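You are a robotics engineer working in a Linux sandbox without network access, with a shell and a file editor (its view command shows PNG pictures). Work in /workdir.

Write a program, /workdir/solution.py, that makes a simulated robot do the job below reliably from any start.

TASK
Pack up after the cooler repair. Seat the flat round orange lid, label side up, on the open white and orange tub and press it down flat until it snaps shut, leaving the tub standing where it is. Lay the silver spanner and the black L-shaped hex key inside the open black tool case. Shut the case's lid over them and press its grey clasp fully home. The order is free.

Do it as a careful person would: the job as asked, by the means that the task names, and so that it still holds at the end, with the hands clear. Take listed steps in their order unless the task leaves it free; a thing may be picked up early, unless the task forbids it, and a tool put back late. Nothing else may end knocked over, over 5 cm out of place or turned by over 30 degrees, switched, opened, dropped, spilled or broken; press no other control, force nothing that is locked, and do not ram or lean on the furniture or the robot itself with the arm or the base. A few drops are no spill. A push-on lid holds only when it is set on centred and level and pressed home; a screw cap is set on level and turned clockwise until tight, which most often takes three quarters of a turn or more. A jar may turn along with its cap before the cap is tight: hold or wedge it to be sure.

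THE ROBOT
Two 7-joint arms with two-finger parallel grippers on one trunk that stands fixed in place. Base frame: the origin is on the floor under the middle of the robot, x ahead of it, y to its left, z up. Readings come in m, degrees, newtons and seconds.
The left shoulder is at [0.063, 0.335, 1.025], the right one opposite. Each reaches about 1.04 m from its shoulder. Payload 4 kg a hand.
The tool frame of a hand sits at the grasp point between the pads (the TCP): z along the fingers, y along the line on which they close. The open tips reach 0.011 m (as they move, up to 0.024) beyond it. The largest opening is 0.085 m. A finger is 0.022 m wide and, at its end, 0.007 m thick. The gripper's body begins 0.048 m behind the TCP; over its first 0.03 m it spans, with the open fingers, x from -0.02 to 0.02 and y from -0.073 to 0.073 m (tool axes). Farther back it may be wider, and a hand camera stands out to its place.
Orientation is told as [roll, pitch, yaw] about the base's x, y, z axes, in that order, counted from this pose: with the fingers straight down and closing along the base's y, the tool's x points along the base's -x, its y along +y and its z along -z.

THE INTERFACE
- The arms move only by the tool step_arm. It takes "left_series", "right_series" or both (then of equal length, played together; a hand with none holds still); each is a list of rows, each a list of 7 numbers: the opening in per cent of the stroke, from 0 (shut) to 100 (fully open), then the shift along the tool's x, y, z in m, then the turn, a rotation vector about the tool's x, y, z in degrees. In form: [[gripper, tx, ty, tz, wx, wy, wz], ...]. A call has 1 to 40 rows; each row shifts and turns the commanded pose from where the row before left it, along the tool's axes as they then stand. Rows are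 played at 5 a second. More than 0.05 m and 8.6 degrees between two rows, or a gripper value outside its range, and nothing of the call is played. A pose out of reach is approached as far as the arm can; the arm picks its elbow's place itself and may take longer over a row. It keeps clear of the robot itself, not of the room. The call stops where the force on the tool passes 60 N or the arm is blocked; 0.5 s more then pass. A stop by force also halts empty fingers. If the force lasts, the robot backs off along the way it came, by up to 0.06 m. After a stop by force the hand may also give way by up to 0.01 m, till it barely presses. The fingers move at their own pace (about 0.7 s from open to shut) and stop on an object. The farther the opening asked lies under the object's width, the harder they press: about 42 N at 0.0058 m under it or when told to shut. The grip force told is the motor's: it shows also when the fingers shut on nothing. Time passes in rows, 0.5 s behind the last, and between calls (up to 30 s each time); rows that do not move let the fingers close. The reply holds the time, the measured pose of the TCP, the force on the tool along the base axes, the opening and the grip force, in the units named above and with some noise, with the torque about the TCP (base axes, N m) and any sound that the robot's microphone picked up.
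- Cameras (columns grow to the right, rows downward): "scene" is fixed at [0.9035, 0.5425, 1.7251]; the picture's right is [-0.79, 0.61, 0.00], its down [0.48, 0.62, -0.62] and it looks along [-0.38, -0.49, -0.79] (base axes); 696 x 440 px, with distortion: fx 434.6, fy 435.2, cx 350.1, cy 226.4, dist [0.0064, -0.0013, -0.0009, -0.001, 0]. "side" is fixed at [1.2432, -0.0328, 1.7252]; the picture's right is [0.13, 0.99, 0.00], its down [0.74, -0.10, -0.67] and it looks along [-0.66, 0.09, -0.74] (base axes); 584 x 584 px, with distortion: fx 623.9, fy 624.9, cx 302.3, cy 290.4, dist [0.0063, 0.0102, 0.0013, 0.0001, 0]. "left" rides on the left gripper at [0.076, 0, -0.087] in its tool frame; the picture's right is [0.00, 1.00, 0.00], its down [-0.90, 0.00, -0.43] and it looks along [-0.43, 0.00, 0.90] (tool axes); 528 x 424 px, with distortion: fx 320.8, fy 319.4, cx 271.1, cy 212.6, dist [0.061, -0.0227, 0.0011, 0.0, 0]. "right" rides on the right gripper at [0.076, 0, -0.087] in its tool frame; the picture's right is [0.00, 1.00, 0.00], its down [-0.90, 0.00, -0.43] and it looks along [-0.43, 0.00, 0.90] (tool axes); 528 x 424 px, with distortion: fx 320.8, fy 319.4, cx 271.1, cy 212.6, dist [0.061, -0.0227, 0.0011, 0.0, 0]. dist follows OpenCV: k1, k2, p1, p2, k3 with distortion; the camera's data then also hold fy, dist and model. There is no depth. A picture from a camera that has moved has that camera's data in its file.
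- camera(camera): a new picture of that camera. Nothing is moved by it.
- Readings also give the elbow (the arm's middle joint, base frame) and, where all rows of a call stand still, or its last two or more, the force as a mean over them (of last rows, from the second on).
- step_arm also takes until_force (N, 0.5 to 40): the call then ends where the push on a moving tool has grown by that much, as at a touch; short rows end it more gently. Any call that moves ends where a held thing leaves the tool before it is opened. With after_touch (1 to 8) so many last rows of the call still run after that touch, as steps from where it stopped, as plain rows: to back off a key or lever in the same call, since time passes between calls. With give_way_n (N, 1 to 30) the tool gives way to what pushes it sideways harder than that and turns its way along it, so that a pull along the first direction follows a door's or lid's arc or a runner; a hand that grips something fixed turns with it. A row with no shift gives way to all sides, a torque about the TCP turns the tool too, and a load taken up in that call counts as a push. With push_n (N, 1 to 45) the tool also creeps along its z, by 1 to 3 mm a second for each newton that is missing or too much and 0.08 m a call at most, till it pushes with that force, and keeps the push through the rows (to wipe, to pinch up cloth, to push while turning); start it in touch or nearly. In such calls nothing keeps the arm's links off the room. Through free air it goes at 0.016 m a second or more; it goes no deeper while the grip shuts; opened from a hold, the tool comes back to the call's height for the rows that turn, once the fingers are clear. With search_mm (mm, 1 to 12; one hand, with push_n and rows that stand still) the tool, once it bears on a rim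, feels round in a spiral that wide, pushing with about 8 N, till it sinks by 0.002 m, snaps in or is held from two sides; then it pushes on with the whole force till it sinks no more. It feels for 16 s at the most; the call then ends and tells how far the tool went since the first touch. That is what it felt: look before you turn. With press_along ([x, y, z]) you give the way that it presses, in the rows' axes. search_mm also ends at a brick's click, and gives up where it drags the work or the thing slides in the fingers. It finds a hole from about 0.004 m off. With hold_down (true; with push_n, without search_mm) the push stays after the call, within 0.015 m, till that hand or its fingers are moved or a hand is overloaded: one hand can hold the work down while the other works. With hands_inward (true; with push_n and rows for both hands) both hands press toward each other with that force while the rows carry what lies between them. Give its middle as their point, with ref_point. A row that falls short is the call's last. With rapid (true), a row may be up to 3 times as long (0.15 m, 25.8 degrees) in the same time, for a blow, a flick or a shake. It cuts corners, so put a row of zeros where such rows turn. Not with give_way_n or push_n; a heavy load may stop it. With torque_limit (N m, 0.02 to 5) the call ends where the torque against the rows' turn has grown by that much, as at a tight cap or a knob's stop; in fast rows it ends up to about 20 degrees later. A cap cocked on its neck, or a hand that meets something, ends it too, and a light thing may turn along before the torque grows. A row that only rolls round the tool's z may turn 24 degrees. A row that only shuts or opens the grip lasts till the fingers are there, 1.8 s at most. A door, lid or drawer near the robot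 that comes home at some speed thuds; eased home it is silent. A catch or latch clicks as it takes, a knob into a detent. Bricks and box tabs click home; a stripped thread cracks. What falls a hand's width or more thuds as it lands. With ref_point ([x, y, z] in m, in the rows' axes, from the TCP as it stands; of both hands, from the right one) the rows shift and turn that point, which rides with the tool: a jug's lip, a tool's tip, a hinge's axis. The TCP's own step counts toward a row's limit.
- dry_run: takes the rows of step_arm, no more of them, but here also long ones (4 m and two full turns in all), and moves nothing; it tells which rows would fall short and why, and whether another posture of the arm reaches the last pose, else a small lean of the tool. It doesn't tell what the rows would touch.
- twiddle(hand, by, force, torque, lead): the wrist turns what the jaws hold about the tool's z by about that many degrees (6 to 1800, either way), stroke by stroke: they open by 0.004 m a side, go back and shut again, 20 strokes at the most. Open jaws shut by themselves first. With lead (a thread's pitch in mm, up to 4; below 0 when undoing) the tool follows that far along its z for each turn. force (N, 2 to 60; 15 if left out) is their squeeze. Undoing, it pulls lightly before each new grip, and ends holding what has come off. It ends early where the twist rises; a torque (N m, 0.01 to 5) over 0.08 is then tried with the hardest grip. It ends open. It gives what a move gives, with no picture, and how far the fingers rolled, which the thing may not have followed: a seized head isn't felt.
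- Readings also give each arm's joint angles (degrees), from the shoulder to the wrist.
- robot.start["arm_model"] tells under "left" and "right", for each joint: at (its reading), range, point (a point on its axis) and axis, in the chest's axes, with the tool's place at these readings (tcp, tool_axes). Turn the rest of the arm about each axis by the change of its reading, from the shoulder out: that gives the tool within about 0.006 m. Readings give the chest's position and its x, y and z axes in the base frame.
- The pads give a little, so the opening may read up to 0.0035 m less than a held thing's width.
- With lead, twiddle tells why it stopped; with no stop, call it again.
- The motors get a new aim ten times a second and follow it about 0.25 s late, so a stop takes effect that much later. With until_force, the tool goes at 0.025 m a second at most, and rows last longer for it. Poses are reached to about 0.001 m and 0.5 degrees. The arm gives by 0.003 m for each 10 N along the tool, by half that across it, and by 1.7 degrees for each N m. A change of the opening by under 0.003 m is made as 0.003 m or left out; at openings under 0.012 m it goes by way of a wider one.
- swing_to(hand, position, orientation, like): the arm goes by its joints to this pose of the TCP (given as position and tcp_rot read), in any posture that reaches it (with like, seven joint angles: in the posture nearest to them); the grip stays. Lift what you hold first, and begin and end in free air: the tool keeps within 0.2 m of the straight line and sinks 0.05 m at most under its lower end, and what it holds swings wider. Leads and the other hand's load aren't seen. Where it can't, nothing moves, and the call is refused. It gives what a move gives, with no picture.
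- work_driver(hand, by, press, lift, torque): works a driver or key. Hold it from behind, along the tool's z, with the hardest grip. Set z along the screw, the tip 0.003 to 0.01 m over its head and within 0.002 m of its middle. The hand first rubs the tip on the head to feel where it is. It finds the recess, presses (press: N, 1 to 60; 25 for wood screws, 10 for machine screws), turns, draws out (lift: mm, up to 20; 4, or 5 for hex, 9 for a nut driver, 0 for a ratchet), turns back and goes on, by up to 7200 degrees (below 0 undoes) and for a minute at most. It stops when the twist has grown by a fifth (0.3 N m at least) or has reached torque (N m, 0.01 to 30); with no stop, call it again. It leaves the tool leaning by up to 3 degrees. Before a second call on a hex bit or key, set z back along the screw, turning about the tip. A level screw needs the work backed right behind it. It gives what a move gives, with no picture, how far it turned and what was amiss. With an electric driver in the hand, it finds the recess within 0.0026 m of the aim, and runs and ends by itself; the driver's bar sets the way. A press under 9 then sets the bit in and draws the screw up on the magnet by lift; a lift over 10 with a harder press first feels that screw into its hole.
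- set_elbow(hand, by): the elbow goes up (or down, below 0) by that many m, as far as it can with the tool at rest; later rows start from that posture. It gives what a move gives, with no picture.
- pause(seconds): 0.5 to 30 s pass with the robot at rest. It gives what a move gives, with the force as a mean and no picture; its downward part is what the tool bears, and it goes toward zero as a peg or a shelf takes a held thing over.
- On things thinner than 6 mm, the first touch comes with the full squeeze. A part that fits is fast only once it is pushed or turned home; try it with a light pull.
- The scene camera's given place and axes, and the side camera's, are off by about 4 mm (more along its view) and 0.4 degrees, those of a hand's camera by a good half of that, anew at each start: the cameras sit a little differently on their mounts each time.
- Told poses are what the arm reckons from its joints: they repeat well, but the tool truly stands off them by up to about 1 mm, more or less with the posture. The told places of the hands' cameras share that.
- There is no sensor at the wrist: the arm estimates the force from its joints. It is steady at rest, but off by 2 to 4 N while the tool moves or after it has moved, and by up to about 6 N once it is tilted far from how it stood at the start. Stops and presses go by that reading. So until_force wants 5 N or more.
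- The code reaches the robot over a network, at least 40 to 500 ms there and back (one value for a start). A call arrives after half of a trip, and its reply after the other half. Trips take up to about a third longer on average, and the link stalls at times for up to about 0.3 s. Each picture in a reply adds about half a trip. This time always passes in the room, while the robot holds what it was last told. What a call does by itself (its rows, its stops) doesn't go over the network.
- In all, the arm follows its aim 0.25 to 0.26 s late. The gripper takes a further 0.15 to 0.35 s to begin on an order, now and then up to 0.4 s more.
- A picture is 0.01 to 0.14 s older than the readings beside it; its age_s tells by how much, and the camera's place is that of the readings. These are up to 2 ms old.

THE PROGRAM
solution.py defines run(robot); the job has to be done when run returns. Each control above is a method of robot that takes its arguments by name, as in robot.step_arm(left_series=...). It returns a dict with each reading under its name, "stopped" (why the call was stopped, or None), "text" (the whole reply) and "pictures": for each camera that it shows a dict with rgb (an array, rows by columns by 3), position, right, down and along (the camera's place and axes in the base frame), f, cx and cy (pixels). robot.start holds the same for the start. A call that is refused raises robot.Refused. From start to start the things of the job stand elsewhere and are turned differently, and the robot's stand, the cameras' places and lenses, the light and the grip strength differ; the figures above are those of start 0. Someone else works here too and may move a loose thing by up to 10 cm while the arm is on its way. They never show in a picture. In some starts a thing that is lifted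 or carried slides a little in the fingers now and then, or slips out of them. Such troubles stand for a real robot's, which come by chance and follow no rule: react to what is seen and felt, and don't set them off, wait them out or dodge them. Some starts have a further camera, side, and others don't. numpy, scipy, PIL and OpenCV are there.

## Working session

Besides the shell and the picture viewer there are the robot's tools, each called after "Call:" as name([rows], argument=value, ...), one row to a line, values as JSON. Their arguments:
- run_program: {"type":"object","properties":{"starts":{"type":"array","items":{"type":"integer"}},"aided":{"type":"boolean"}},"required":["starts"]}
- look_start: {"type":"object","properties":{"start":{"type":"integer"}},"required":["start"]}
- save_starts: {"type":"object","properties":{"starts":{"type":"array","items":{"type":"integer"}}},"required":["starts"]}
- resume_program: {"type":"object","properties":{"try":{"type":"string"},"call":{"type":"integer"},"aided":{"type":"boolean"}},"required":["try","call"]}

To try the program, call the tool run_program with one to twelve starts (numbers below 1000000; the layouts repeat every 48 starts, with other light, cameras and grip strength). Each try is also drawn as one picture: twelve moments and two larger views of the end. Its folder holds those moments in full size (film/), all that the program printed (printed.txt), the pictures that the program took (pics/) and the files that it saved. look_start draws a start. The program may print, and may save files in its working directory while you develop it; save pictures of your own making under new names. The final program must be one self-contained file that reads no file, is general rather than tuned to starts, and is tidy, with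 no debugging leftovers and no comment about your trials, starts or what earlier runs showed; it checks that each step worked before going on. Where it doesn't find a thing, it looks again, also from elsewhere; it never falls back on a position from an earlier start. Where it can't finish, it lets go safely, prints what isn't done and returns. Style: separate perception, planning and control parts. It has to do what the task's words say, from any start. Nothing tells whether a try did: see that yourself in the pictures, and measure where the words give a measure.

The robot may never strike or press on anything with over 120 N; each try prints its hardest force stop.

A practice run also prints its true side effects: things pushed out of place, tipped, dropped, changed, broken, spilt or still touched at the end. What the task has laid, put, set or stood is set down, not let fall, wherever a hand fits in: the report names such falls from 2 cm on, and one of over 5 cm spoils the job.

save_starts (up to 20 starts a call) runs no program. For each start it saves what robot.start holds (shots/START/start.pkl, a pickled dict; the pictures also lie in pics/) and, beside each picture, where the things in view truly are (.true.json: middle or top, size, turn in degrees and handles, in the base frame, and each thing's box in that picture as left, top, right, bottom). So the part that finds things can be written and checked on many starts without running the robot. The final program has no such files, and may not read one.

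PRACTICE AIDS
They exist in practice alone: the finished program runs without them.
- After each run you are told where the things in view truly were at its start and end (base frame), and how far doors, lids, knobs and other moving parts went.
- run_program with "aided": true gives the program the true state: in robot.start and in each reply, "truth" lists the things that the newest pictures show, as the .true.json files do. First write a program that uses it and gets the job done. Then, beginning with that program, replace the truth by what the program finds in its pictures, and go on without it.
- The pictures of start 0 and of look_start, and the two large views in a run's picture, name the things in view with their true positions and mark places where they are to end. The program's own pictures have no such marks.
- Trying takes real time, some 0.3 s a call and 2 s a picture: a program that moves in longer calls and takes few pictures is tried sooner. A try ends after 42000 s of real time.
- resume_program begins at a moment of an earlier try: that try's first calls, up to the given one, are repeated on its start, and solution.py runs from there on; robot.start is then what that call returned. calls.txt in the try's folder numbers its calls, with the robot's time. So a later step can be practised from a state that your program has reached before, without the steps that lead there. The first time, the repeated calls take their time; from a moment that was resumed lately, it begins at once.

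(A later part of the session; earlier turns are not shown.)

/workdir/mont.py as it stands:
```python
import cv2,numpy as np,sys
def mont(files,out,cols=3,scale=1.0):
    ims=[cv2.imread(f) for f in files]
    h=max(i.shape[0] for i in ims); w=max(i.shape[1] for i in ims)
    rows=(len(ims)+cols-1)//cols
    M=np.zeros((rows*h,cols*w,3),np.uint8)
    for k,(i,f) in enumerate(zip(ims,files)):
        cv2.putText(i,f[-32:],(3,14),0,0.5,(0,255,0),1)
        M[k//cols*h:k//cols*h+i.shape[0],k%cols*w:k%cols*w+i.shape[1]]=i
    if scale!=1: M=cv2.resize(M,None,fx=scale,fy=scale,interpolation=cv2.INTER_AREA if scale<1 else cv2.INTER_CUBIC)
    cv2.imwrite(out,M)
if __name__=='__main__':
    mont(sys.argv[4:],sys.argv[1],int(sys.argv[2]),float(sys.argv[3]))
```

View /workdir/tmp/m2.png

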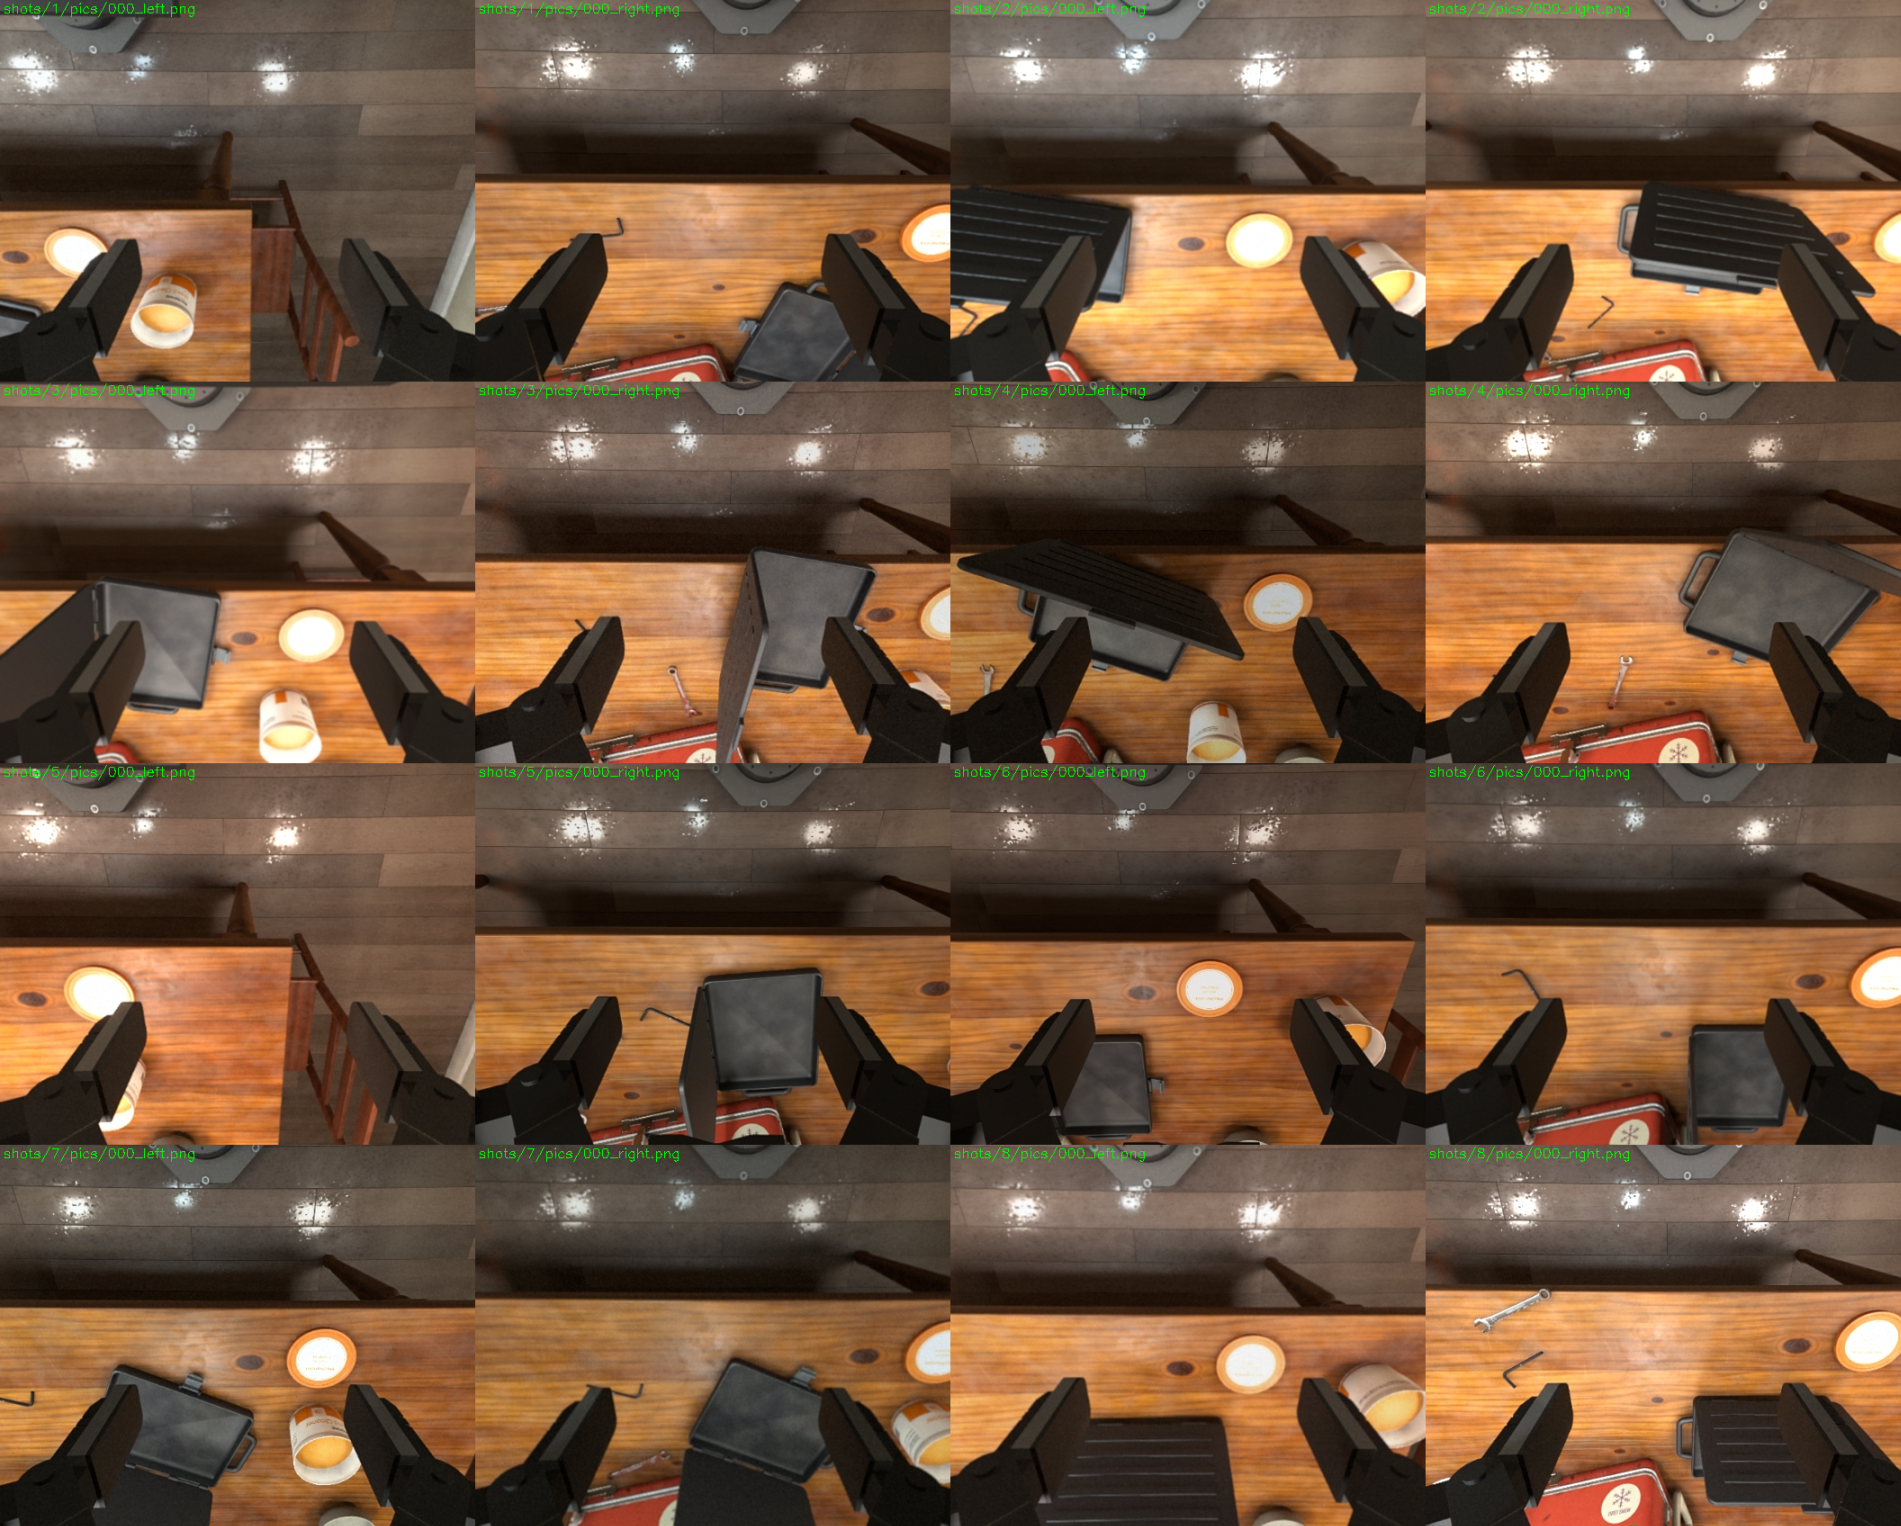

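Call:
look_start(start=1)

```text
clock: 0.0
left_position: [0.3023, 0.5818, 1.2509]
left_tcp_rot: [0.0, 0.0, 0.0]
left_wrist_force: [0.0, 0.0, 0.0]
left_moment: [0.0, 0.0, 0.0]
left_grip_width: 0.0853
left_grip_force: 0.1
left_joint angles: [-32.1, 7.8, 18.2, 60.3, -2.6, 112.3, -130.8]
left_elbow: [0.1069, 0.366, 1.441]
right_position: [0.3619, -0.1026, 1.2263]
right_tcp_rot: [0.0, 0.0, 0.0]
right_wrist_force: [0.0, 0.0, 0.0]
right_moment: [0.0, 0.0, 0.0]
right_grip_width: 0.0853
right_grip_force: 0.0
right_joint angles: [33.3, 11.0, -4.8, 60.9, 0.9, 108.1, 142.3]
right_elbow: [0.13, -0.2911, 1.4381]
chest position: [0.0, -0.0, 1.0248]
chest axes: [[1.0, -0.0002, 0.0], [0.0002, 1.0, 0.0], [0.0, 0.0, 1.0]]
pictures: runs/003_start1/pics/000_scene.png, runs/003_start1/pics/000_right.png, runs/003_start1/pics/000_left.png, runs/003_start1/pics/000_side.png
```

```bash
cd /workdir; mkdir -p dev; cat > dev/base.py <<'E'
import numpy as np, cv2, pickle
from scipy.spatial.transform import Rotation as Rot
R0=np.diag([-1.,1,-1])
def rot_of(rpy): return Rot.from_euler('xyz',rpy,degrees=True).as_matrix()@R0
def rpy_of(R): return Rot.from_matrix(R@R0).as_euler('xyz',degrees=True)
def unit(v): v=np.asarray(v,float); return v/np.linalg.norm(v)
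def frame(z,x):
    z=unit(z); x=np.asarray(x,float); x=unit(x-z*(x@z)); return np.column_stack([x,np.cross(z,x),z])
def rv(v): return Rot.from_rotvec(np.radians(v)).as_matrix()
class Bot:
    def __init__(s,robot):
        s.r=robot; s.last=robot.start; s.grip={h:min(100,robot.start[h+'_grip_width']/0.00085) for h in('left','right')}
    def pose(s,h): return np.array(s.last[h+'_position']),rot_of(s.last[h+'_tcp_rot'])
    def rows(s,h,way,grip=None,step=0.045,turn=8):
        p,R=s.pose(h); rows=[]
        if grip is not None: s.grip[h]=grip
        for q,Q in way:
            q=np.array(q,float); Q=R if Q is None else Q
            w=Rot.from_matrix(R.T@Q).as_rotvec(degrees=True)
            n=max(1,int(np.ceil(max(np.linalg.norm(q-p)/step,np.linalg.norm(w)/turn))))
            d=(q-p)/n
            for i in range(n):
                rows.append([s.grip[h],*(R.T@d),*(w/n)]); R=R@rv(w/n)
            p=q
        return [[float(x) for x in r] for r in rows]
    def go(s,h,p,R=None,grip=None,step=0.045,turn=8,show=False,**k):
        return s.path(h,[(p,R)],grip,step,turn,show,**k)
    def path(s,h,way,grip=None,step=0.045,turn=8,show=False,**k):
        rows=s.rows(h,way,grip,step,turn)
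        for i in range(0,len(rows),40):
            s.last=s.r.step_arm(**{h+'_series':rows[i:i+40]},**k)
            if s.last['stopped']: break
        s.say(h,way[-1][0],show)
        return s.last
    def say(s,h,goal=None,show=False):
        l=s.last
        print(h,'t',l['clock'],'goal',None if goal is None else np.round(goal,4),'at',l[h+'_position'],l[h+'_tcp_rot'],'F',l[h+'_wrist_force'],'w',l[h+'_grip_width'],l[h+'_grip_force'],'stop',l['stopped'],list(l.get('pictures',{})))
        if show: print(l['text'])
    def swing(s,h,p,R,**k):
        s.last=s.r.swing_to(hand=h,position=[float(x) for x in p],orientation=[float(x) for x in rpy_of(R)],**k); s.say(h,p); print('  q',s.last[h+'_joint angles'])
    def cam(s,c): 
        r=s.r.camera(camera=c); return r['pictures'][c]
E
cat > dev/e1.py <<'E'
def run(robot):
    b=Bot(robot)
    print([x for x in dir(robot) if not x.startswith('_')])
    print(robot.start.keys())
    b.go('left',[0.55,0.33,1.2],R0,show=True)
    print(b.last.keys())
    r=robot.camera(camera='left'); print(r.keys(), r['text'])
    b.go('left',[0.60,0.34,1.0],R0)
    b.cam('left')
    b.go('left',[0.60,0.34,0.93],R0)
    b.cam('left')
    print(robot.dry_run(left_series=[[100,-0.5,0,0,0,0,0]]))
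    print(robot.dry_run(left_series=[[100,-0.1,0,0,0,0,0]]))
    # low side view of lid
    b.go('left',[0.47,0.34,0.96],rot_of([0,-40,0]))
    b.cam('left')
    b.go('left',[0.47,0.34,0.93],rot_of([0,-60,0]))
    b.cam('left')
    b.go('left',[0.6,0.36,1.15],rot_of([0,-10,0]))
    b.go('left',[0.88,0.27,1.08],rot_of([0,-10,0]))
    b.cam('left')
    b.go('left',[0.6,0.36,1.22],R0)
    b.go('right',[0.55,-0.1,1.2],R0)
    b.cam('right')
    b.go('right',[0.68,-0.04,1.0],R0)
    b.cam('right')
    b.go('right',[0.68,-0.03,0.94],R0)
    b.cam('right')
    b.go('right',[0.6,-0.25,1.0],R0)
    b.cam('right')
    b.go('right',[0.73,-0.28,1.0],R0)
    b.cam('right')
    b.go('right',[0.6,-0.25,1.2],R0)
    b.cam('right')
    b.go('right',[0.6,-0.25,1.3],rot_of([0,-25,0]))
    b.cam('right')
E
cat dev/base.py dev/e1.py > solution.py
```

```text
(no output)
```

Call:
run_program(starts=[0], aided=true)

```text
start 0: the program ran to its end; ended at 40 s after 30 calls; force stops 0; side effects: none; picture: runs/004_start0/film.png
truly, at the start (base frame, m): hand cleaner tub middle [0.891, 0.255, 0.925], turned 29.0 degrees; spanner middle [0.73, -0.285, 0.883], turned 25.0 degrees; tool case top [0.646, 0.104, 0.884], turned -73.0 degrees; hex key middle [0.575, -0.242, 0.882], turned -22.0 degrees; tool case lid middle [0.615, 0.206, 1.01], turned to 92.1 degrees (shut 0.0, open 105.0); tool case clasp middle [0.68, -0.009, 0.889], turned to 75.0 degrees (shut 0.0, open 75.0); lid middle [0.57, 0.32, 0.885], turned -90.0 degrees
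truly, at the end (base frame, m): hand cleaner tub middle [0.891, 0.255, 0.925], turned 29.0 degrees; spanner middle [0.73, -0.285, 0.883], turned 25.0 degrees; tool case top [0.646, 0.104, 0.884], turned -73.0 degrees; hex key middle [0.575, -0.242, 0.882], turned -22.0 degrees; tool case lid middle [0.615, 0.206, 1.01], turned to 92.1 degrees (shut 0.0, open 105.0); tool case clasp middle [0.68, -0.009, 0.889], turned to 75.0 degrees (shut 0.0, open 75.0); lid middle [0.57, 0.32, 0.885], turned -90.0 degrees; tool case middle [0.63, 0.096, 0.893], turned -73.0 degrees; stoneware bowl middle [0.98, 0.41, 0.903], turned -90.0 degrees
truly, parts that move: tool case lid turns from 0 (shut) to 105 (open) degrees: 92.1 at the start, 92.1 to 92.1 on the way, 92.1 at the end; tool case clasp turns from 0 (shut) to 75 (open) degrees: 75 at the start, 75 to 75 on the way, 75 at the end; plain end carrying handle turns from 0 (shut) to 168 (open) degrees: -0 at the start, -0 to -0 on the way, -0 at the end; cooler lid turns from 0 (shut) to 100 (open) degrees: -0 at the start, -0 to -0 on the way, -0 at the end; cooler latch turns from 0 (shut) to 90 (open) degrees: -0 at the start, -0 to -0 on the way, -0 at the end
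5], 'yaw': -22.0, 'tilt': 0, 'foot_top_z': [0.88, 0.885], 'handles': [[0.561, -0.253, 0.882]]}, {'name': 'tool case lid', 'centre': [0.615, 0.206, 1.01], 'handles': [[0.614, 0.209, 1.115]], 'moves': 'turns', 'axis': [-0.96, -0.29, 0.0], 'pivot': [0.617, 0.201, 0.908], 'now': 92.1, 'shut_open': [0.0, 105.0]}, {'name': 'tool case clasp', 'centre': [0.68, -0.009, 0.889], 'handles': [[0.684, -0.021, 0.891]], 'moves': 'turns', 'axis': [0.96, 0.29, 0.0], 'pivot': [0.676, 0.005, 0.892], 'now': 75.0, 'shut_open': [0.0, 75.0]}, {'name': 'lid', 'centre': [0.57, 0.32, 0.885], 'size': [0.118, 0.118, 0.01], 'yaw': -90.0, 'tilt': 0, 'foot_top_z': [0.88, 0.889]}, {'name': 'tool case', 'centre': [0.63, 0.096, 0.893], 'size': [0.207, 0.296, 0.026], 'yaw': -73.0, 'tilt': 0, 'foot_top_z': [0.88, 0.906]}, {'name': 'stoneware bowl', 'centre': [0.98, 0.41, 0.903], 'size': [0.124, 0.121, 0.046], 'yaw': -90.0, 'tilt': 0, 'foot_top_z': [0.88, 0.926]}], 'pictures': {}}
left t 9.4 goal [0.47 0.34 0.96] at [0.4699, 0.3415, 0.9606] [0.0, -40.0, -0.7] F [1.1, 0.4, -1.6] w 0.0851 0.0 stop None []
left t 11.2 goal [0.47 0.34 0.93] at [0.4699, 0.3409, 0.9533] [0.1, -45.0, -0.4] F [1.3, -0.4, -1.2] w 0.0851 0.0 stop None []
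left t 15.3 goal [0.6  0.36 1.15] at [0.6001, 0.3606, 1.1494] [-0.4, -9.9, 0.4] F [-1.2, 0.0, -1.1] w 0.0851 0.0 stop None []
left t 17.7 goal [0.88 0.27 1.08] at [0.7315, 0.3175, 1.1173] [0.0, -10.1, -0.1] F [-0.7, 0.2, -0.9] w 0.0851 0.1 stop None []
left t 19.9 goal [0.6  0.36 1.22] at [0.6641, 0.3386, 1.1671] [0.1, -5.3, -0.1] F [-0.4, 0.1, -0.8] w 0.0851 0.1 stop None []
right t 25.1 goal [ 0.55 -0.1   1.2 ] at [0.549, -0.1011, 1.2012] [0.8, -1.3, -0.3] F [-0.7, -1.2, 0.3] w 0.0851 0.2 stop None []
right t 26.2 goal [ 0.68 -0.04  1.  ] at [0.5489, -0.1014, 1.2013] [0.8, -1.3, -0.4] F [-0.9, -1.2, 0.4] w 0.0851 0.1 stop None []
right t 29.2 goal [ 0.68 -0.03  0.94] at [0.6801, -0.0291, 0.9419] [0.2, 0.0, 0.1] F [-0.2, -0.7, -0.7] w 0.0851 0.0 stop None []
right t 32.1 goal [ 0.6  -0.25  1.  ] at [0.6012, -0.249, 0.998] [0.2, 0.0, 0.1] F [-0.4, -0.4, 1.0] w 0.0851 0.0 stop None []
right t 34.8 goal [ 0.73 -0.28  1.  ] at [0.7292, -0.281, 1.0015] [-0.1, -0.1, 0.1] F [-0.3, -1.0, -0.1] w 0.0851 0.0 stop None []
right t 37.6 goal [ 0.6  -0.25  1.2 ] at [0.6103, -0.2528, 1.1797] [-0.1, -0.4, 0.0] F [-0.1, 0.1, 2.2] w 0.0851 0.1 stop None []
right t 39.4 goal [ 0.6  -0.25  1.3 ] at [0.5996, -0.2504, 1.3011] [0.2, -25.0, -0.1] F [0.4, -0.6, -0.1] w 0.0851 0.1 stop None []
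```

```bash
cd /workdir; ls runs/004_start0 runs/004_start0/pics; cut -c1-900 runs/004_start0/printed.txt | head -70; cat runs/004_start0/calls.txt | cut -c1-200; python3 mont.py tmp/m1.png 3 1.2 $(ls runs/004_start0/pics/*.png | grep -v 000_)
```

```text
runs/004_start0:
calls.txt
film
film.png
pics
printed.txt
solution.py

runs/004_start0/pics:
000_left.json
000_left.png
000_right.json
000_right.png
000_scene.json
000_scene.png
000_side.json
000_side.png
002_left.json
002_left.png
005_left.json
005_left.png
007_left.json
007_left.png
011_left.json
011_left.png
014_left.json
014_left.png
018_left.json
018_left.png
022_right.json
022_right.png
024_right.json
024_right.png
026_right.json
026_right.png
029_right.json
029_right.png
031_right.json
031_right.png
034_right.json
034_right.png
036_right.json
036_right.png
['Refused', 'start']
dict_keys(['stopped', 'text', 'clock', 'left_position', 'left_tcp_rot', 'left_wrist_force', 'left_moment', 'left_grip_width', 'left_grip_force', 'left_joint angles', 'left_elbow', 'right_position', 'right_tcp_rot', 'right_wrist_force', 'right_moment', 'right_grip_width', 'right_grip_force', 'right_joint angles', 'right_elbow', 'chest position', 'chest axes', 'truth', 'pictures', 'arm_model'])
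left t 2.7 goal [0.55 0.33 1.2 ] at [0.5504, 0.3292, 1.2008] [0.0, 0.0, 0.1] F [-0.6, 0.1, -1.0] w 0.0851 0.0 stop None []
clock: 2.7
left_position: [0.5504, 0.3292, 1.2008]
left_tcp_rot: [0.0, 0.0, 0.1]
left_wrist_force: [-0.6, 0.1, -1.0]
left_moment: [-0.01, -0.02, -0.1]
left_grip_width: 0.0851
left_grip_force: 0.0
left_joint angles: [-7.0, 29.0, -17.1, 40.3, 8.9, 111.5, 175.1]
left_elbow: [0.2599, 0.3601, 1.3941]
right_position: [0.3571, -0.1196, 1.2263]
right_tcp_rot: [0.0, 0.0, 0.0]
right_wrist_force: [-0.8, 0.1, -0.3]
right_moment: [0.0, -0.11, -0.03]
right_grip_width: 0.0851
right_grip_force: 0.1
right_joint angles: [32.5, 8.9, -3.4, 63.5, 0.5, 107.6, 144.4]
right_elbow: [0.118, -0.2999, 1.441]
left joints allow a turn about the tool's z of: [0.0, -360.0]
chest position: [-0.0, 0.0002, 1.0247]
chest axes: [[1.0, 0.0, 0.0], [0.0, 1.0, 0.0], [0.0, 0.0, 1.0]]
dict_keys(['stopped', 'text', 'clock', 'left_position', 'left_tcp_rot', 'left_wrist_force', 'left_moment', 'left_grip_width', 'left_grip_force', 'left_joint angles', 'left_elbow', 'right_position', 'right_tcp_rot', 'right_wrist_force', 'right_moment', 'right_grip_width', 'right_grip_force', 'right_joint angles', 'right_elbow', "left joints allow a turn about the tool's z of", 'chest position', 'chest axes', 'truth', 'pictures'])
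dict_keys(['stopped', 'text', 'taken', 'truth', 'pictures']) taken
left t 5.3 goal [0.6  0.34 1.  ] at [0.5996, 0.341, 0.9996] [0.0, 0.0, 0.1] F [-1.8, -0.1, -1.0] w 0.0851 0.0 stop None []
left t 6.7 goal [0.6  0.34 0.93] at [0.6004, 0.3397, 0.9294] [0.0, 0.1, 0.1] F [-0.3, -0.4, -1.3] w 0.0851 0.0 stop None []
{'stopped': None, 'text': 'left hand would fall short: row 1 (row 1: joint 7 at its end (1 is at the shoulder); short by 0.344 m and 0.0 degrees; no clear posture reaches the last pose from here)', 'left hand would fall short': 'row 1 (row 1: joint 7 at its end (1 is at the shoulder); short by 0.344 m and 0.0 degrees; no clear posture reaches the last pose from here)', 'truth': [{'name': 'hand cleaner tub', 'centre': [0.891, 0.255, 0.925], 'size': [0.11, 0.11, 0.089], 'yaw': 29.0, 'tilt': 0, 'foot_top_z': [0.88, 0.969]}, {'name': 'spanner', 'centre': [0.73, -0.285, 0.883], 'size': [0.148, 0.025, 0.008], 'yaw': 25.0, 'tilt': 1, 'foot_top_z': [0.878, 0.888], 'handles': [[0.731, -0.285, 0.883]]}, {'name': 'tool case', 'top': [0.646, 0.104, 0.884], 'size': [0.18, 0.24], 'yaw': -73.0}, {'name': 'hex key', 'centre': [0.575, -0.242, 0.882], 'size': [0.095, 0.036, 0.005], 'yaw': -22.0, 'tilt': 0
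{'stopped': None, 'text': 'every row is in reach', 'every row is in reach': '', 'truth': [{'name': 'hand cleaner tub', 'centre': [0.891, 0.255, 0.925], 'size': [0.11, 0.11, 0.089], 'yaw': 29.0, 'tilt': 0, 'foot_top_z': [0.88, 0.969]}, {'name': 'spanner', 'centre': [0.73, -0.285, 0.883], 'size': [0.148, 0.025, 0.008], 'yaw': 25.0, 'tilt': 1, 'foot_top_z': [0.878, 0.888], 'handles': [[0.731, -0.285, 0.883]]}, {'name': 'tool case', 'top': [0.646, 0.104, 0.884], 'size': [0.18, 0.24], 'yaw': -73.0}, {'name': 'hex key', 'centre': [0.575, -0.242, 0.882], 'size': [0.095, 0.036, 0.005], 'yaw': -22.0, 'tilt': 0, 'foot_top_z': [0.88, 0.885], 'handles': [[0.561, -0.253, 0.882]]}, {'name': 'tool case lid', 'centre': [0.615, 0.206, 1.01], 'handles': [[0.614, 0.209, 1.115]], 'moves': 'turns', 'axis': [-0.96, -0.29, 0.0], 'pivot': [0.617, 0.201, 0.908], 'now': 92.1, 'shut_open': [0.0, 105.0]}, {'name': 
left t 9.4 goal [0.47 0.34 0.96] at [0.4699, 0.3415, 0.9606] [0.0, -40.0, -0.7] F [1.1, 0.4, -1.6] w 0.0851 0.0 stop None []
left t 11.2 goal [0.47 0.34 0.93] at [0.4699, 0.3409, 0.9533] [0.1, -45.0, -0.4] F [1.3, -0.4, -1.2] w 0.0851 0.0 stop None []
left t 15.3 goal [0.6  0.36 1.15] at [0.6001, 0.3606, 1.1494] [-0.4, -9.9, 0.4] F [-1.2, 0.0, -1.1] w 0.0851 0.0 stop None []
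left t 17.7 goal [0.88 0.27 1.08] at [0.7315, 0.3175, 1.1173] [0.0, -10.1, -0.1] F [-0.7, 0.2, -0.9] w 0.0851 0.1 stop None []
left t 19.9 goal [0.6  0.36 1.22] at [0.6641, 0.3386, 1.1671] [0.1, -5.3, -0.1] F [-0.4, 0.1, -0.8] w 0.0851 0.1 stop None []
right t 25.1 goal [ 0.55 -0.1   1.2 ] at [0.549, -0.1011, 1.2012] [0.8, -1.3, -0.3] F [-0.7, -1.2, 0.3] w 0.0851 0.2 stop None []
right t 26.2 goal [ 0.68 -0.04  1.  ] at [0.5489, -0.1014, 1.2013] [0.8, -1.3, -0.4] F [-0.9, -1.2, 0.4] w 0.0851 0.1 stop None []
right t 29.2 goal [ 0.68 -0.03  0.94] at [0.6801, -0.0291, 0.9419] [0.2, 0.0, 0.1] F [-0.2, -0.7, -0.7] w 0.0851 0.0 stop None []
right t 32.1 goal [ 0.6  -0.25  1.  ] at [0.6012, -0.249, 0.998] [0.2, 0.0, 0.1] F [-0.4, -0.4, 1.0] w 0.0851 0.0 stop None []
right t 34.8 goal [ 0.73 -0.28  1.  ] at [0.7292, -0.281, 1.0015] [-0.1, -0.1, 0.1] F [-0.3, -1.0, -0.1] w 0.0851 0.0 stop None []
right t 37.6 goal [ 0.6  -0.25  1.2 ] at [0.6103, -0.2528, 1.1797] [-0.1, -0.4, 0.0] F [-0.1, 0.1, 2.2] w 0.0851 0.1 stop None []
right t 39.4 goal [ 0.6  -0.25  1.3 ] at [0.5996, -0.2504, 1.3011] [0.2, -25.0, -0.1] F [0.4, -0.6, -0.1] w 0.0851 0.1 stop None []
1 2.7 s step_arm
2 2.8 s camera
3 5.3 s step_arm
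4 5.4 s camera
5 6.7 s step_arm
6 6.8 s camera
7 7.1 s dry_run
8 7.2 s dry_run
9 9.4 s step_arm
10 9.5 s camera
11 11.2 s step_arm
12 11.4 s camera
13 15.3 s step_arm
14 17.7 s step_arm
15 17.9 s camera
16 19.9 s step_arm
17 25.1 s step_arm
18 25.3 s camera
19 26.2 s step_arm
20 26.3 s camera
21 29.2 s step_arm
22 29.3 s camera
23 32.1 s step_arm
24 32.2 s camera
25 34.8 s step_arm
26 34.9 s camera
27 37.6 s step_arm
28 37.8 s camera
29 39.4 s step_arm
30 39.6 s camera
```

View /workdir/tmp/m1.png

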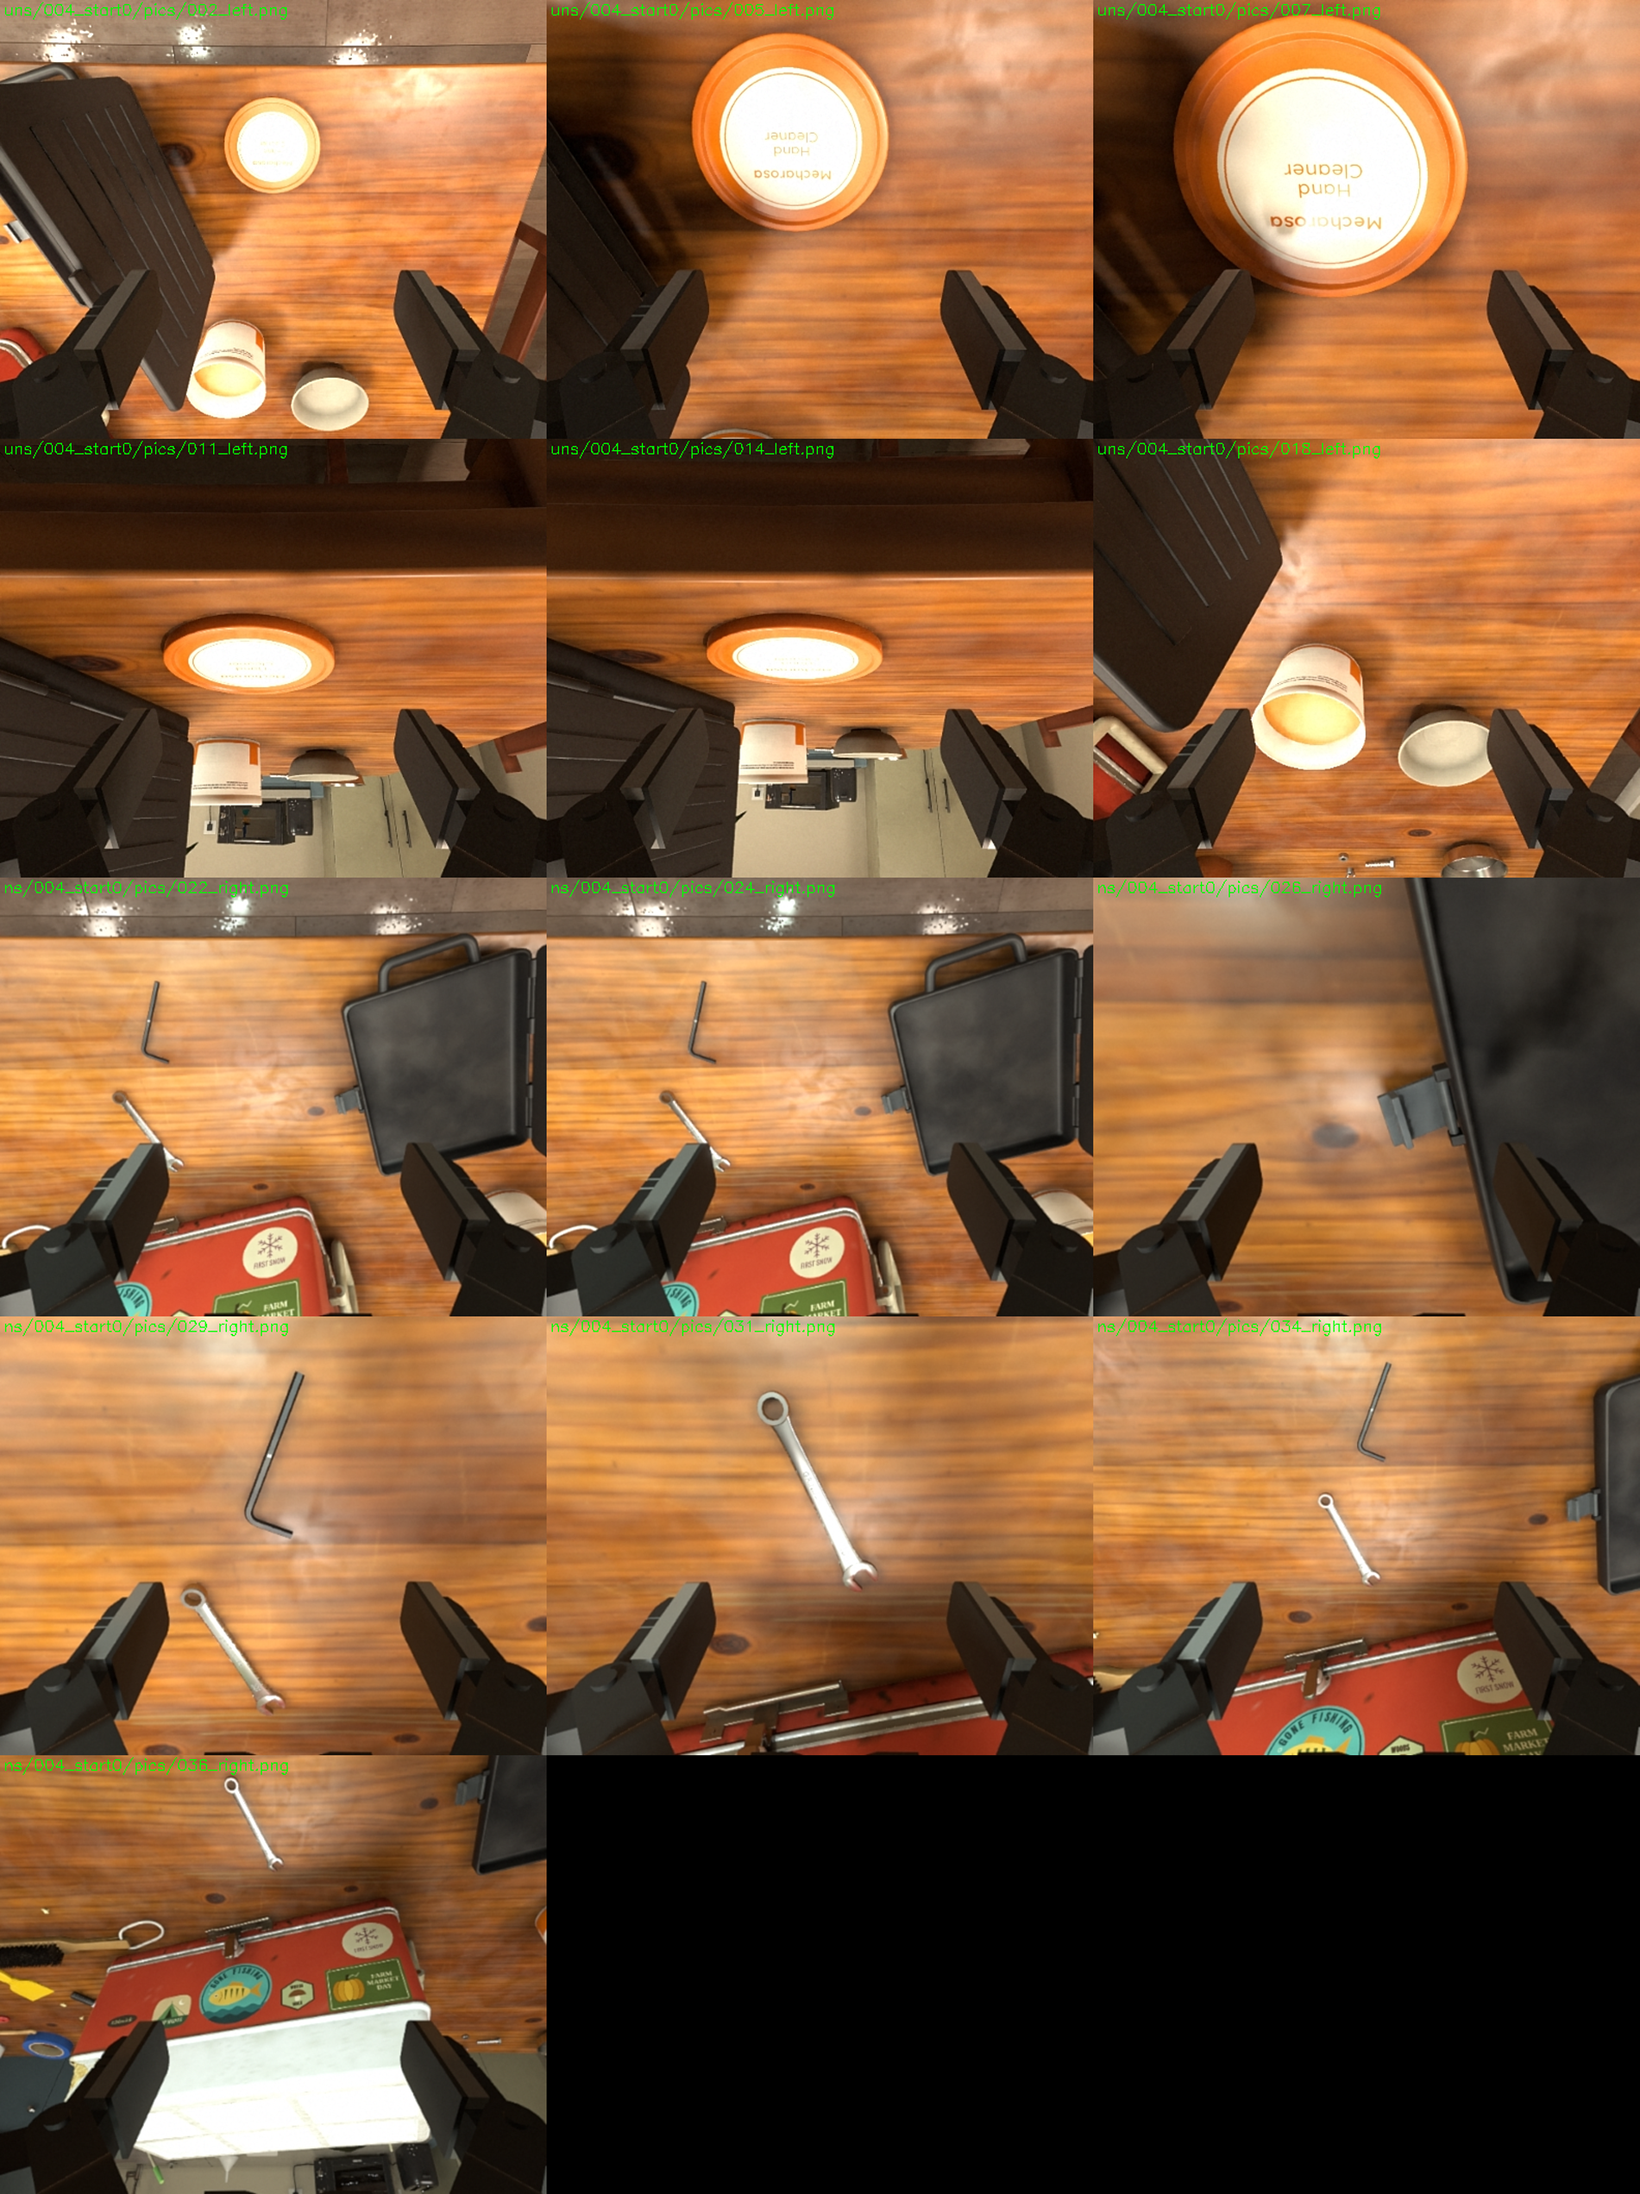

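```bash
cd /workdir; cat >> dev/base.py <<'E'
def skew(a): return np.array([[0,-a[2],a[1]],[a[2],0,-a[0]],[-a[1],a[0],0]])
class Kin:
    def __init__(s,start,h):
        m=start['arm_model'][h]; C=np.array(start['chest axes']).T; c=np.array(start['chest position'])
        s.at=np.radians(m['at']); s.lo,s.hi=np.radians(m['range']).T
        s.pt=np.array(m['point'])@C.T+c; s.ax=np.array([unit(a) for a in m['axis']])@C.T
        s.tcp=C@m['tcp']+c; s.R=Rot.from_matrix(C@np.array(m['tool_axes']).T).as_matrix()
        s.K=[skew(a) for a in s.ax]; s.K2=[k@k for k in s.K]
    def fk(s,q):
        R=np.eye(3); t=np.zeros(3); P=np.empty((7,3)); A=np.empty((7,3))
        for i in range(7):
            P[i]=R@s.pt[i]+t; A[i]=R@s.ax[i]; d=q[i]-s.at[i]
            R=R@(np.eye(3)+np.sin(d)*s.K[i]+(1-np.cos(d))*s.K2[i]); t=P[i]-R@s.pt[i]
        return R@s.tcp+t,R@s.R,P,A
    def ik(s,p,R,q,it=60,margin=0.05):
        q=np.array(q,float)
        for _ in range(it):
            x,X,P,A=s.fk(q)
            e=np.r_[p-x,0.3*Rot.from_matrix(R@X.T).as_rotvec()]
            if e@e<1e-8: return q
            J=np.vstack([np.cross(A,x-P).T,0.3*A.T])
            d=J.T@np.linalg.solve(J@J.T+1e-4*np.eye(6),e)
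            d*=min(1,0.4/np.abs(d).max())
            q=np.clip(q+d,s.lo+margin,s.hi-margin)
        return None
    def sols(s,p,R,n=30):
        rng=np.random.default_rng(0); out=[]
        for i in range(n):
            q=s.ik(np.array(p,float),R,np.radians([rng.uniform(-70,70),rng.uniform(0,60),rng.uniform(-30,30),rng.uniform(40,120),rng.uniform(-120,120),rng.uniform(-100,100),rng.uniform(-170,170)]))
            if q is not None: out.append(q)
        out.sort(key=lambda q:np.sum(((2*q-s.lo-s.hi)/(s.hi-s.lo))**4)-3*s.fk(q)[2][3][2])
        return out
def ext(w): return 0.011+np.sqrt(0.0575**2-(0.037-(0.085-w)/2)**2)-0.044
def truth(r,n):
    for t in r['truth']:
        if t['name']==n: return t
E
cat > tmp/t.py <<'E'
exec(open('dev/base.py').read())
np.set_printoptions(precision=3,suppress=True,linewidth=150)
s=pickle.load(open('shots/0/start.pkl','rb'))
k=Kin(s,'left')
x,X,P,A=k.fk(np.radians([-7.0, 29.0, -17.1, 40.3, 8.9, 111.5, 175.1])); print(x,rpy_of(X),P)
for h in('left','right'):
  k=Kin(s,h)
  for ex in (0.3,0.38,0.46):
   for yaw in (-70,-55,-40,0,40,55,70):
    z=np.array([np.cos(np.radians(yaw)),np.sin(np.radians(yaw)),0])
    for sg in (1,-1):
        R=frame(z,sg*np.cross([0,0,1],z))
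        if R[0,0]>0.1: continue
        S=k.sols([ex-0.03,0.27,0.885],R,12)
        if S: print(h,ex,yaw,sg,len(S),np.degrees(S[0]).round(),k.fk(S[0])[2][3],k.fk(S[0])[2][5])
E
python3 tmp/t.py
cat > dev/e2.py <<'E'
def run(robot):
    b=Bot(robot); h='left'; k=Kin(robot.start,h)
    c=np.array(truth(robot.start,'lid')['centre'])
    R=rot_of([0,0,180])
    q=k.sols([0.45,0.33,1.2],R)[0]
    b.swing(h,[0.45,0.33,1.2],R,like=list(np.degrees(q))); print(np.degrees(q))
    # probe table and lid heights
    b.go(h,[0.5,0.42,0.93],R,grip=0)
    for xy in ([0.5,0.42],c[:2]):
        b.go(h,[*xy,0.93],R)
        b.go(h,[*xy,0.89],R,until_force=6,step=0.004,show=True)
        b.last=robot.pause(seconds=0.5); b.say(h)
        b.go(h,[*xy,0.93],R)
    # chord grasp
    x=c[0]-0.0409-0.011-0.001
    b.go(h,[x,c[1],0.93],R,grip=100)
    b.go(h,[x,c[1],0.8935],R,step=0.01)
    b.cam(h)
    for g in (96,92,88):
        b.go(h,[x,c[1],0.8945],R,grip=g); b.last=robot.pause(seconds=1); b.say(h); print(truth(b.last,'lid'))
    b.cam(h)
    b.go(h,[x,c[1],0.91],R,step=0.005)
    b.cam(h); b.cam('scene'); b.last=robot.pause(seconds=1);print(truth(b.last,'lid'))
E
cat dev/base.py dev/e2.py > solution.py
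```

```text
[0.551 0.33  1.201] [ 0.069 -0.059  0.115] [[0.06  0.33  0.896]
 [0.059 0.336 1.025]
 [0.16  0.354 1.209]
 [0.26  0.36  1.394]
 [0.453 0.338 1.471]
 [0.551 0.33  1.51 ]
 [0.551 0.329 1.343]]
left 0.3 -70 -1 11 [-56.  71.  11. 137. -50.  80. -62.] [0.277 0.665 1.16 ] [0.164 0.561 0.885]
left 0.3 40 1 9 [112.  72.  20. 136.  39.  58.  89.] [-0.086 -0.043  1.153] [0.033 0.071 0.885]
left 0.3 55 1 11 [ 80.  67.  -5. 126.  43.  84.  78.] [ 0.133 -0.05   1.19 ] [0.093 0.016 0.885]
left 0.3 70 1 11 [ 85.  66.  15. 118.  31.  80. 100.] [ 0.1   -0.054  1.191] [ 0.164 -0.021  0.885]
left 0.38 -70 -1 11 [-49.  68.   3. 130. -60.  84. -73.] [0.31  0.628 1.185] [0.244 0.561 0.885]
left 0.38 -55 -1 8 [-52.  74.  10. 142. -69.  86. -54.] [0.307 0.651 1.139] [0.172 0.523 0.885]
left 0.38 40 1 9 [ 91.  71.  15. 135.  61.  65.  76.] [ 0.06  -0.068  1.162] [0.113 0.071 0.885]
left 0.38 55 1 11 [ 71.  66.   1. 123.  55.  84.  83.] [ 0.192 -0.031  1.195] [0.173 0.016 0.885]
left 0.38 70 1 11 [ 77.  67.  20. 113.  40.  79. 105.] [ 0.156 -0.047  1.186] [ 0.244 -0.021  0.885]
left 0.46 -70 -1 10 [-44.  66.  -3. 120. -68.  85. -86.] [0.333 0.6   1.197] [0.324 0.561 0.885]
left 0.46 -55 -1 9 [-45.  69.  -0. 134. -80.  86. -68.] [0.332 0.613 1.176] [0.252 0.523 0.885]
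left 0.46 40 1 8 [ 59.  68.  -5. 130.  79.  91.  71.] [ 0.268 -0.     1.182] [0.193 0.071 0.885]
left 0.46 55 1 11 [ 63.  66.   6. 117.  65.  84.  90.] [ 0.238 -0.009  1.198] [0.253 0.016 0.885]
left 0.46 70 1 11 [ 69.  69.  23. 104.  46.  80. 111.] [ 0.206 -0.034  1.176] [ 0.324 -0.021  0.885]
right 0.3 0 1 6 [ 90.  78. -21.  64. 100. 109. -51.] [0.067 0.082 1.113] [-0.039  0.27   0.885]
right 0.3 0 -1 9 [ 110.   77.   23.   65. -115.  -82.  -47.] [-0.075  0.058  1.115] [-0.039  0.27   0.885]
right 0.3 40 1 6 [106.  67.  18. 112. -59. -75.  84.] [-0.044  0.043  1.189] [0.033 0.071 0.885]
right 0.3 55 1 10 [ 93.  66.  12. 121. -33. -90.  77.] [0.043 0.055 1.193] [0.093 0.016 0.885]
right 0.3 70 1 7 [  80.   67.   11.  125.   -6. -100.   79.] [0.133 0.05  1.19 ] [ 0.164 -0.021  0.885]
right 0.38 0 1 6 [ 85.  76. -15.  66. 100. 100. -51.] [0.103 0.077 1.125] [0.04  0.27  0.885]
right 0.38 0 -1 8 [ 91.  75.  -2.  67. -89. -93. -52.] [0.061 0.077 1.132] [0.04  0.27  0.885]
right 0.38 40 1 12 [ 94.  67.  17. 111. -47. -77.  82.] [0.036 0.057 1.19 ] [0.113 0.071 0.885]
right 0.38 55 1 6 [ 84.  67.  17. 118. -22. -88.  74.] [0.104 0.055 1.19 ] [0.173 0.016 0.885]
right 0.38 70 1 9 [ 53.  66.  -8. 118.  14. -93.  98.] [ 0.298 -0.027  1.195] [ 0.244 -0.021  0.885]
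right 0.46 0 1 6 [ 80.  76.  -8.  66. 101.  91. -51.] [0.135 0.071 1.128] [0.12  0.27  0.885]
right 0.46 0 -1 8 [ 85.  75.   2.  66. -87. -85. -52.] [0.099 0.075 1.131] [0.12  0.27  0.885]
right 0.46 40 1 11 [ 82.  67.  15. 108. -36. -77.  83.] [0.12  0.052 1.19 ] [0.193 0.071 0.885]
right 0.46 55 1 6 [ 69.  66.  11. 112.  -9. -86.  80.] [0.202 0.028 1.195] [0.253 0.016 0.885]
right 0.46 70 1 9 [ 40.  67. -13. 110.  25. -82.  99.] [ 0.36  -0.086  1.191] [ 0.324 -0.021  0.885]
```

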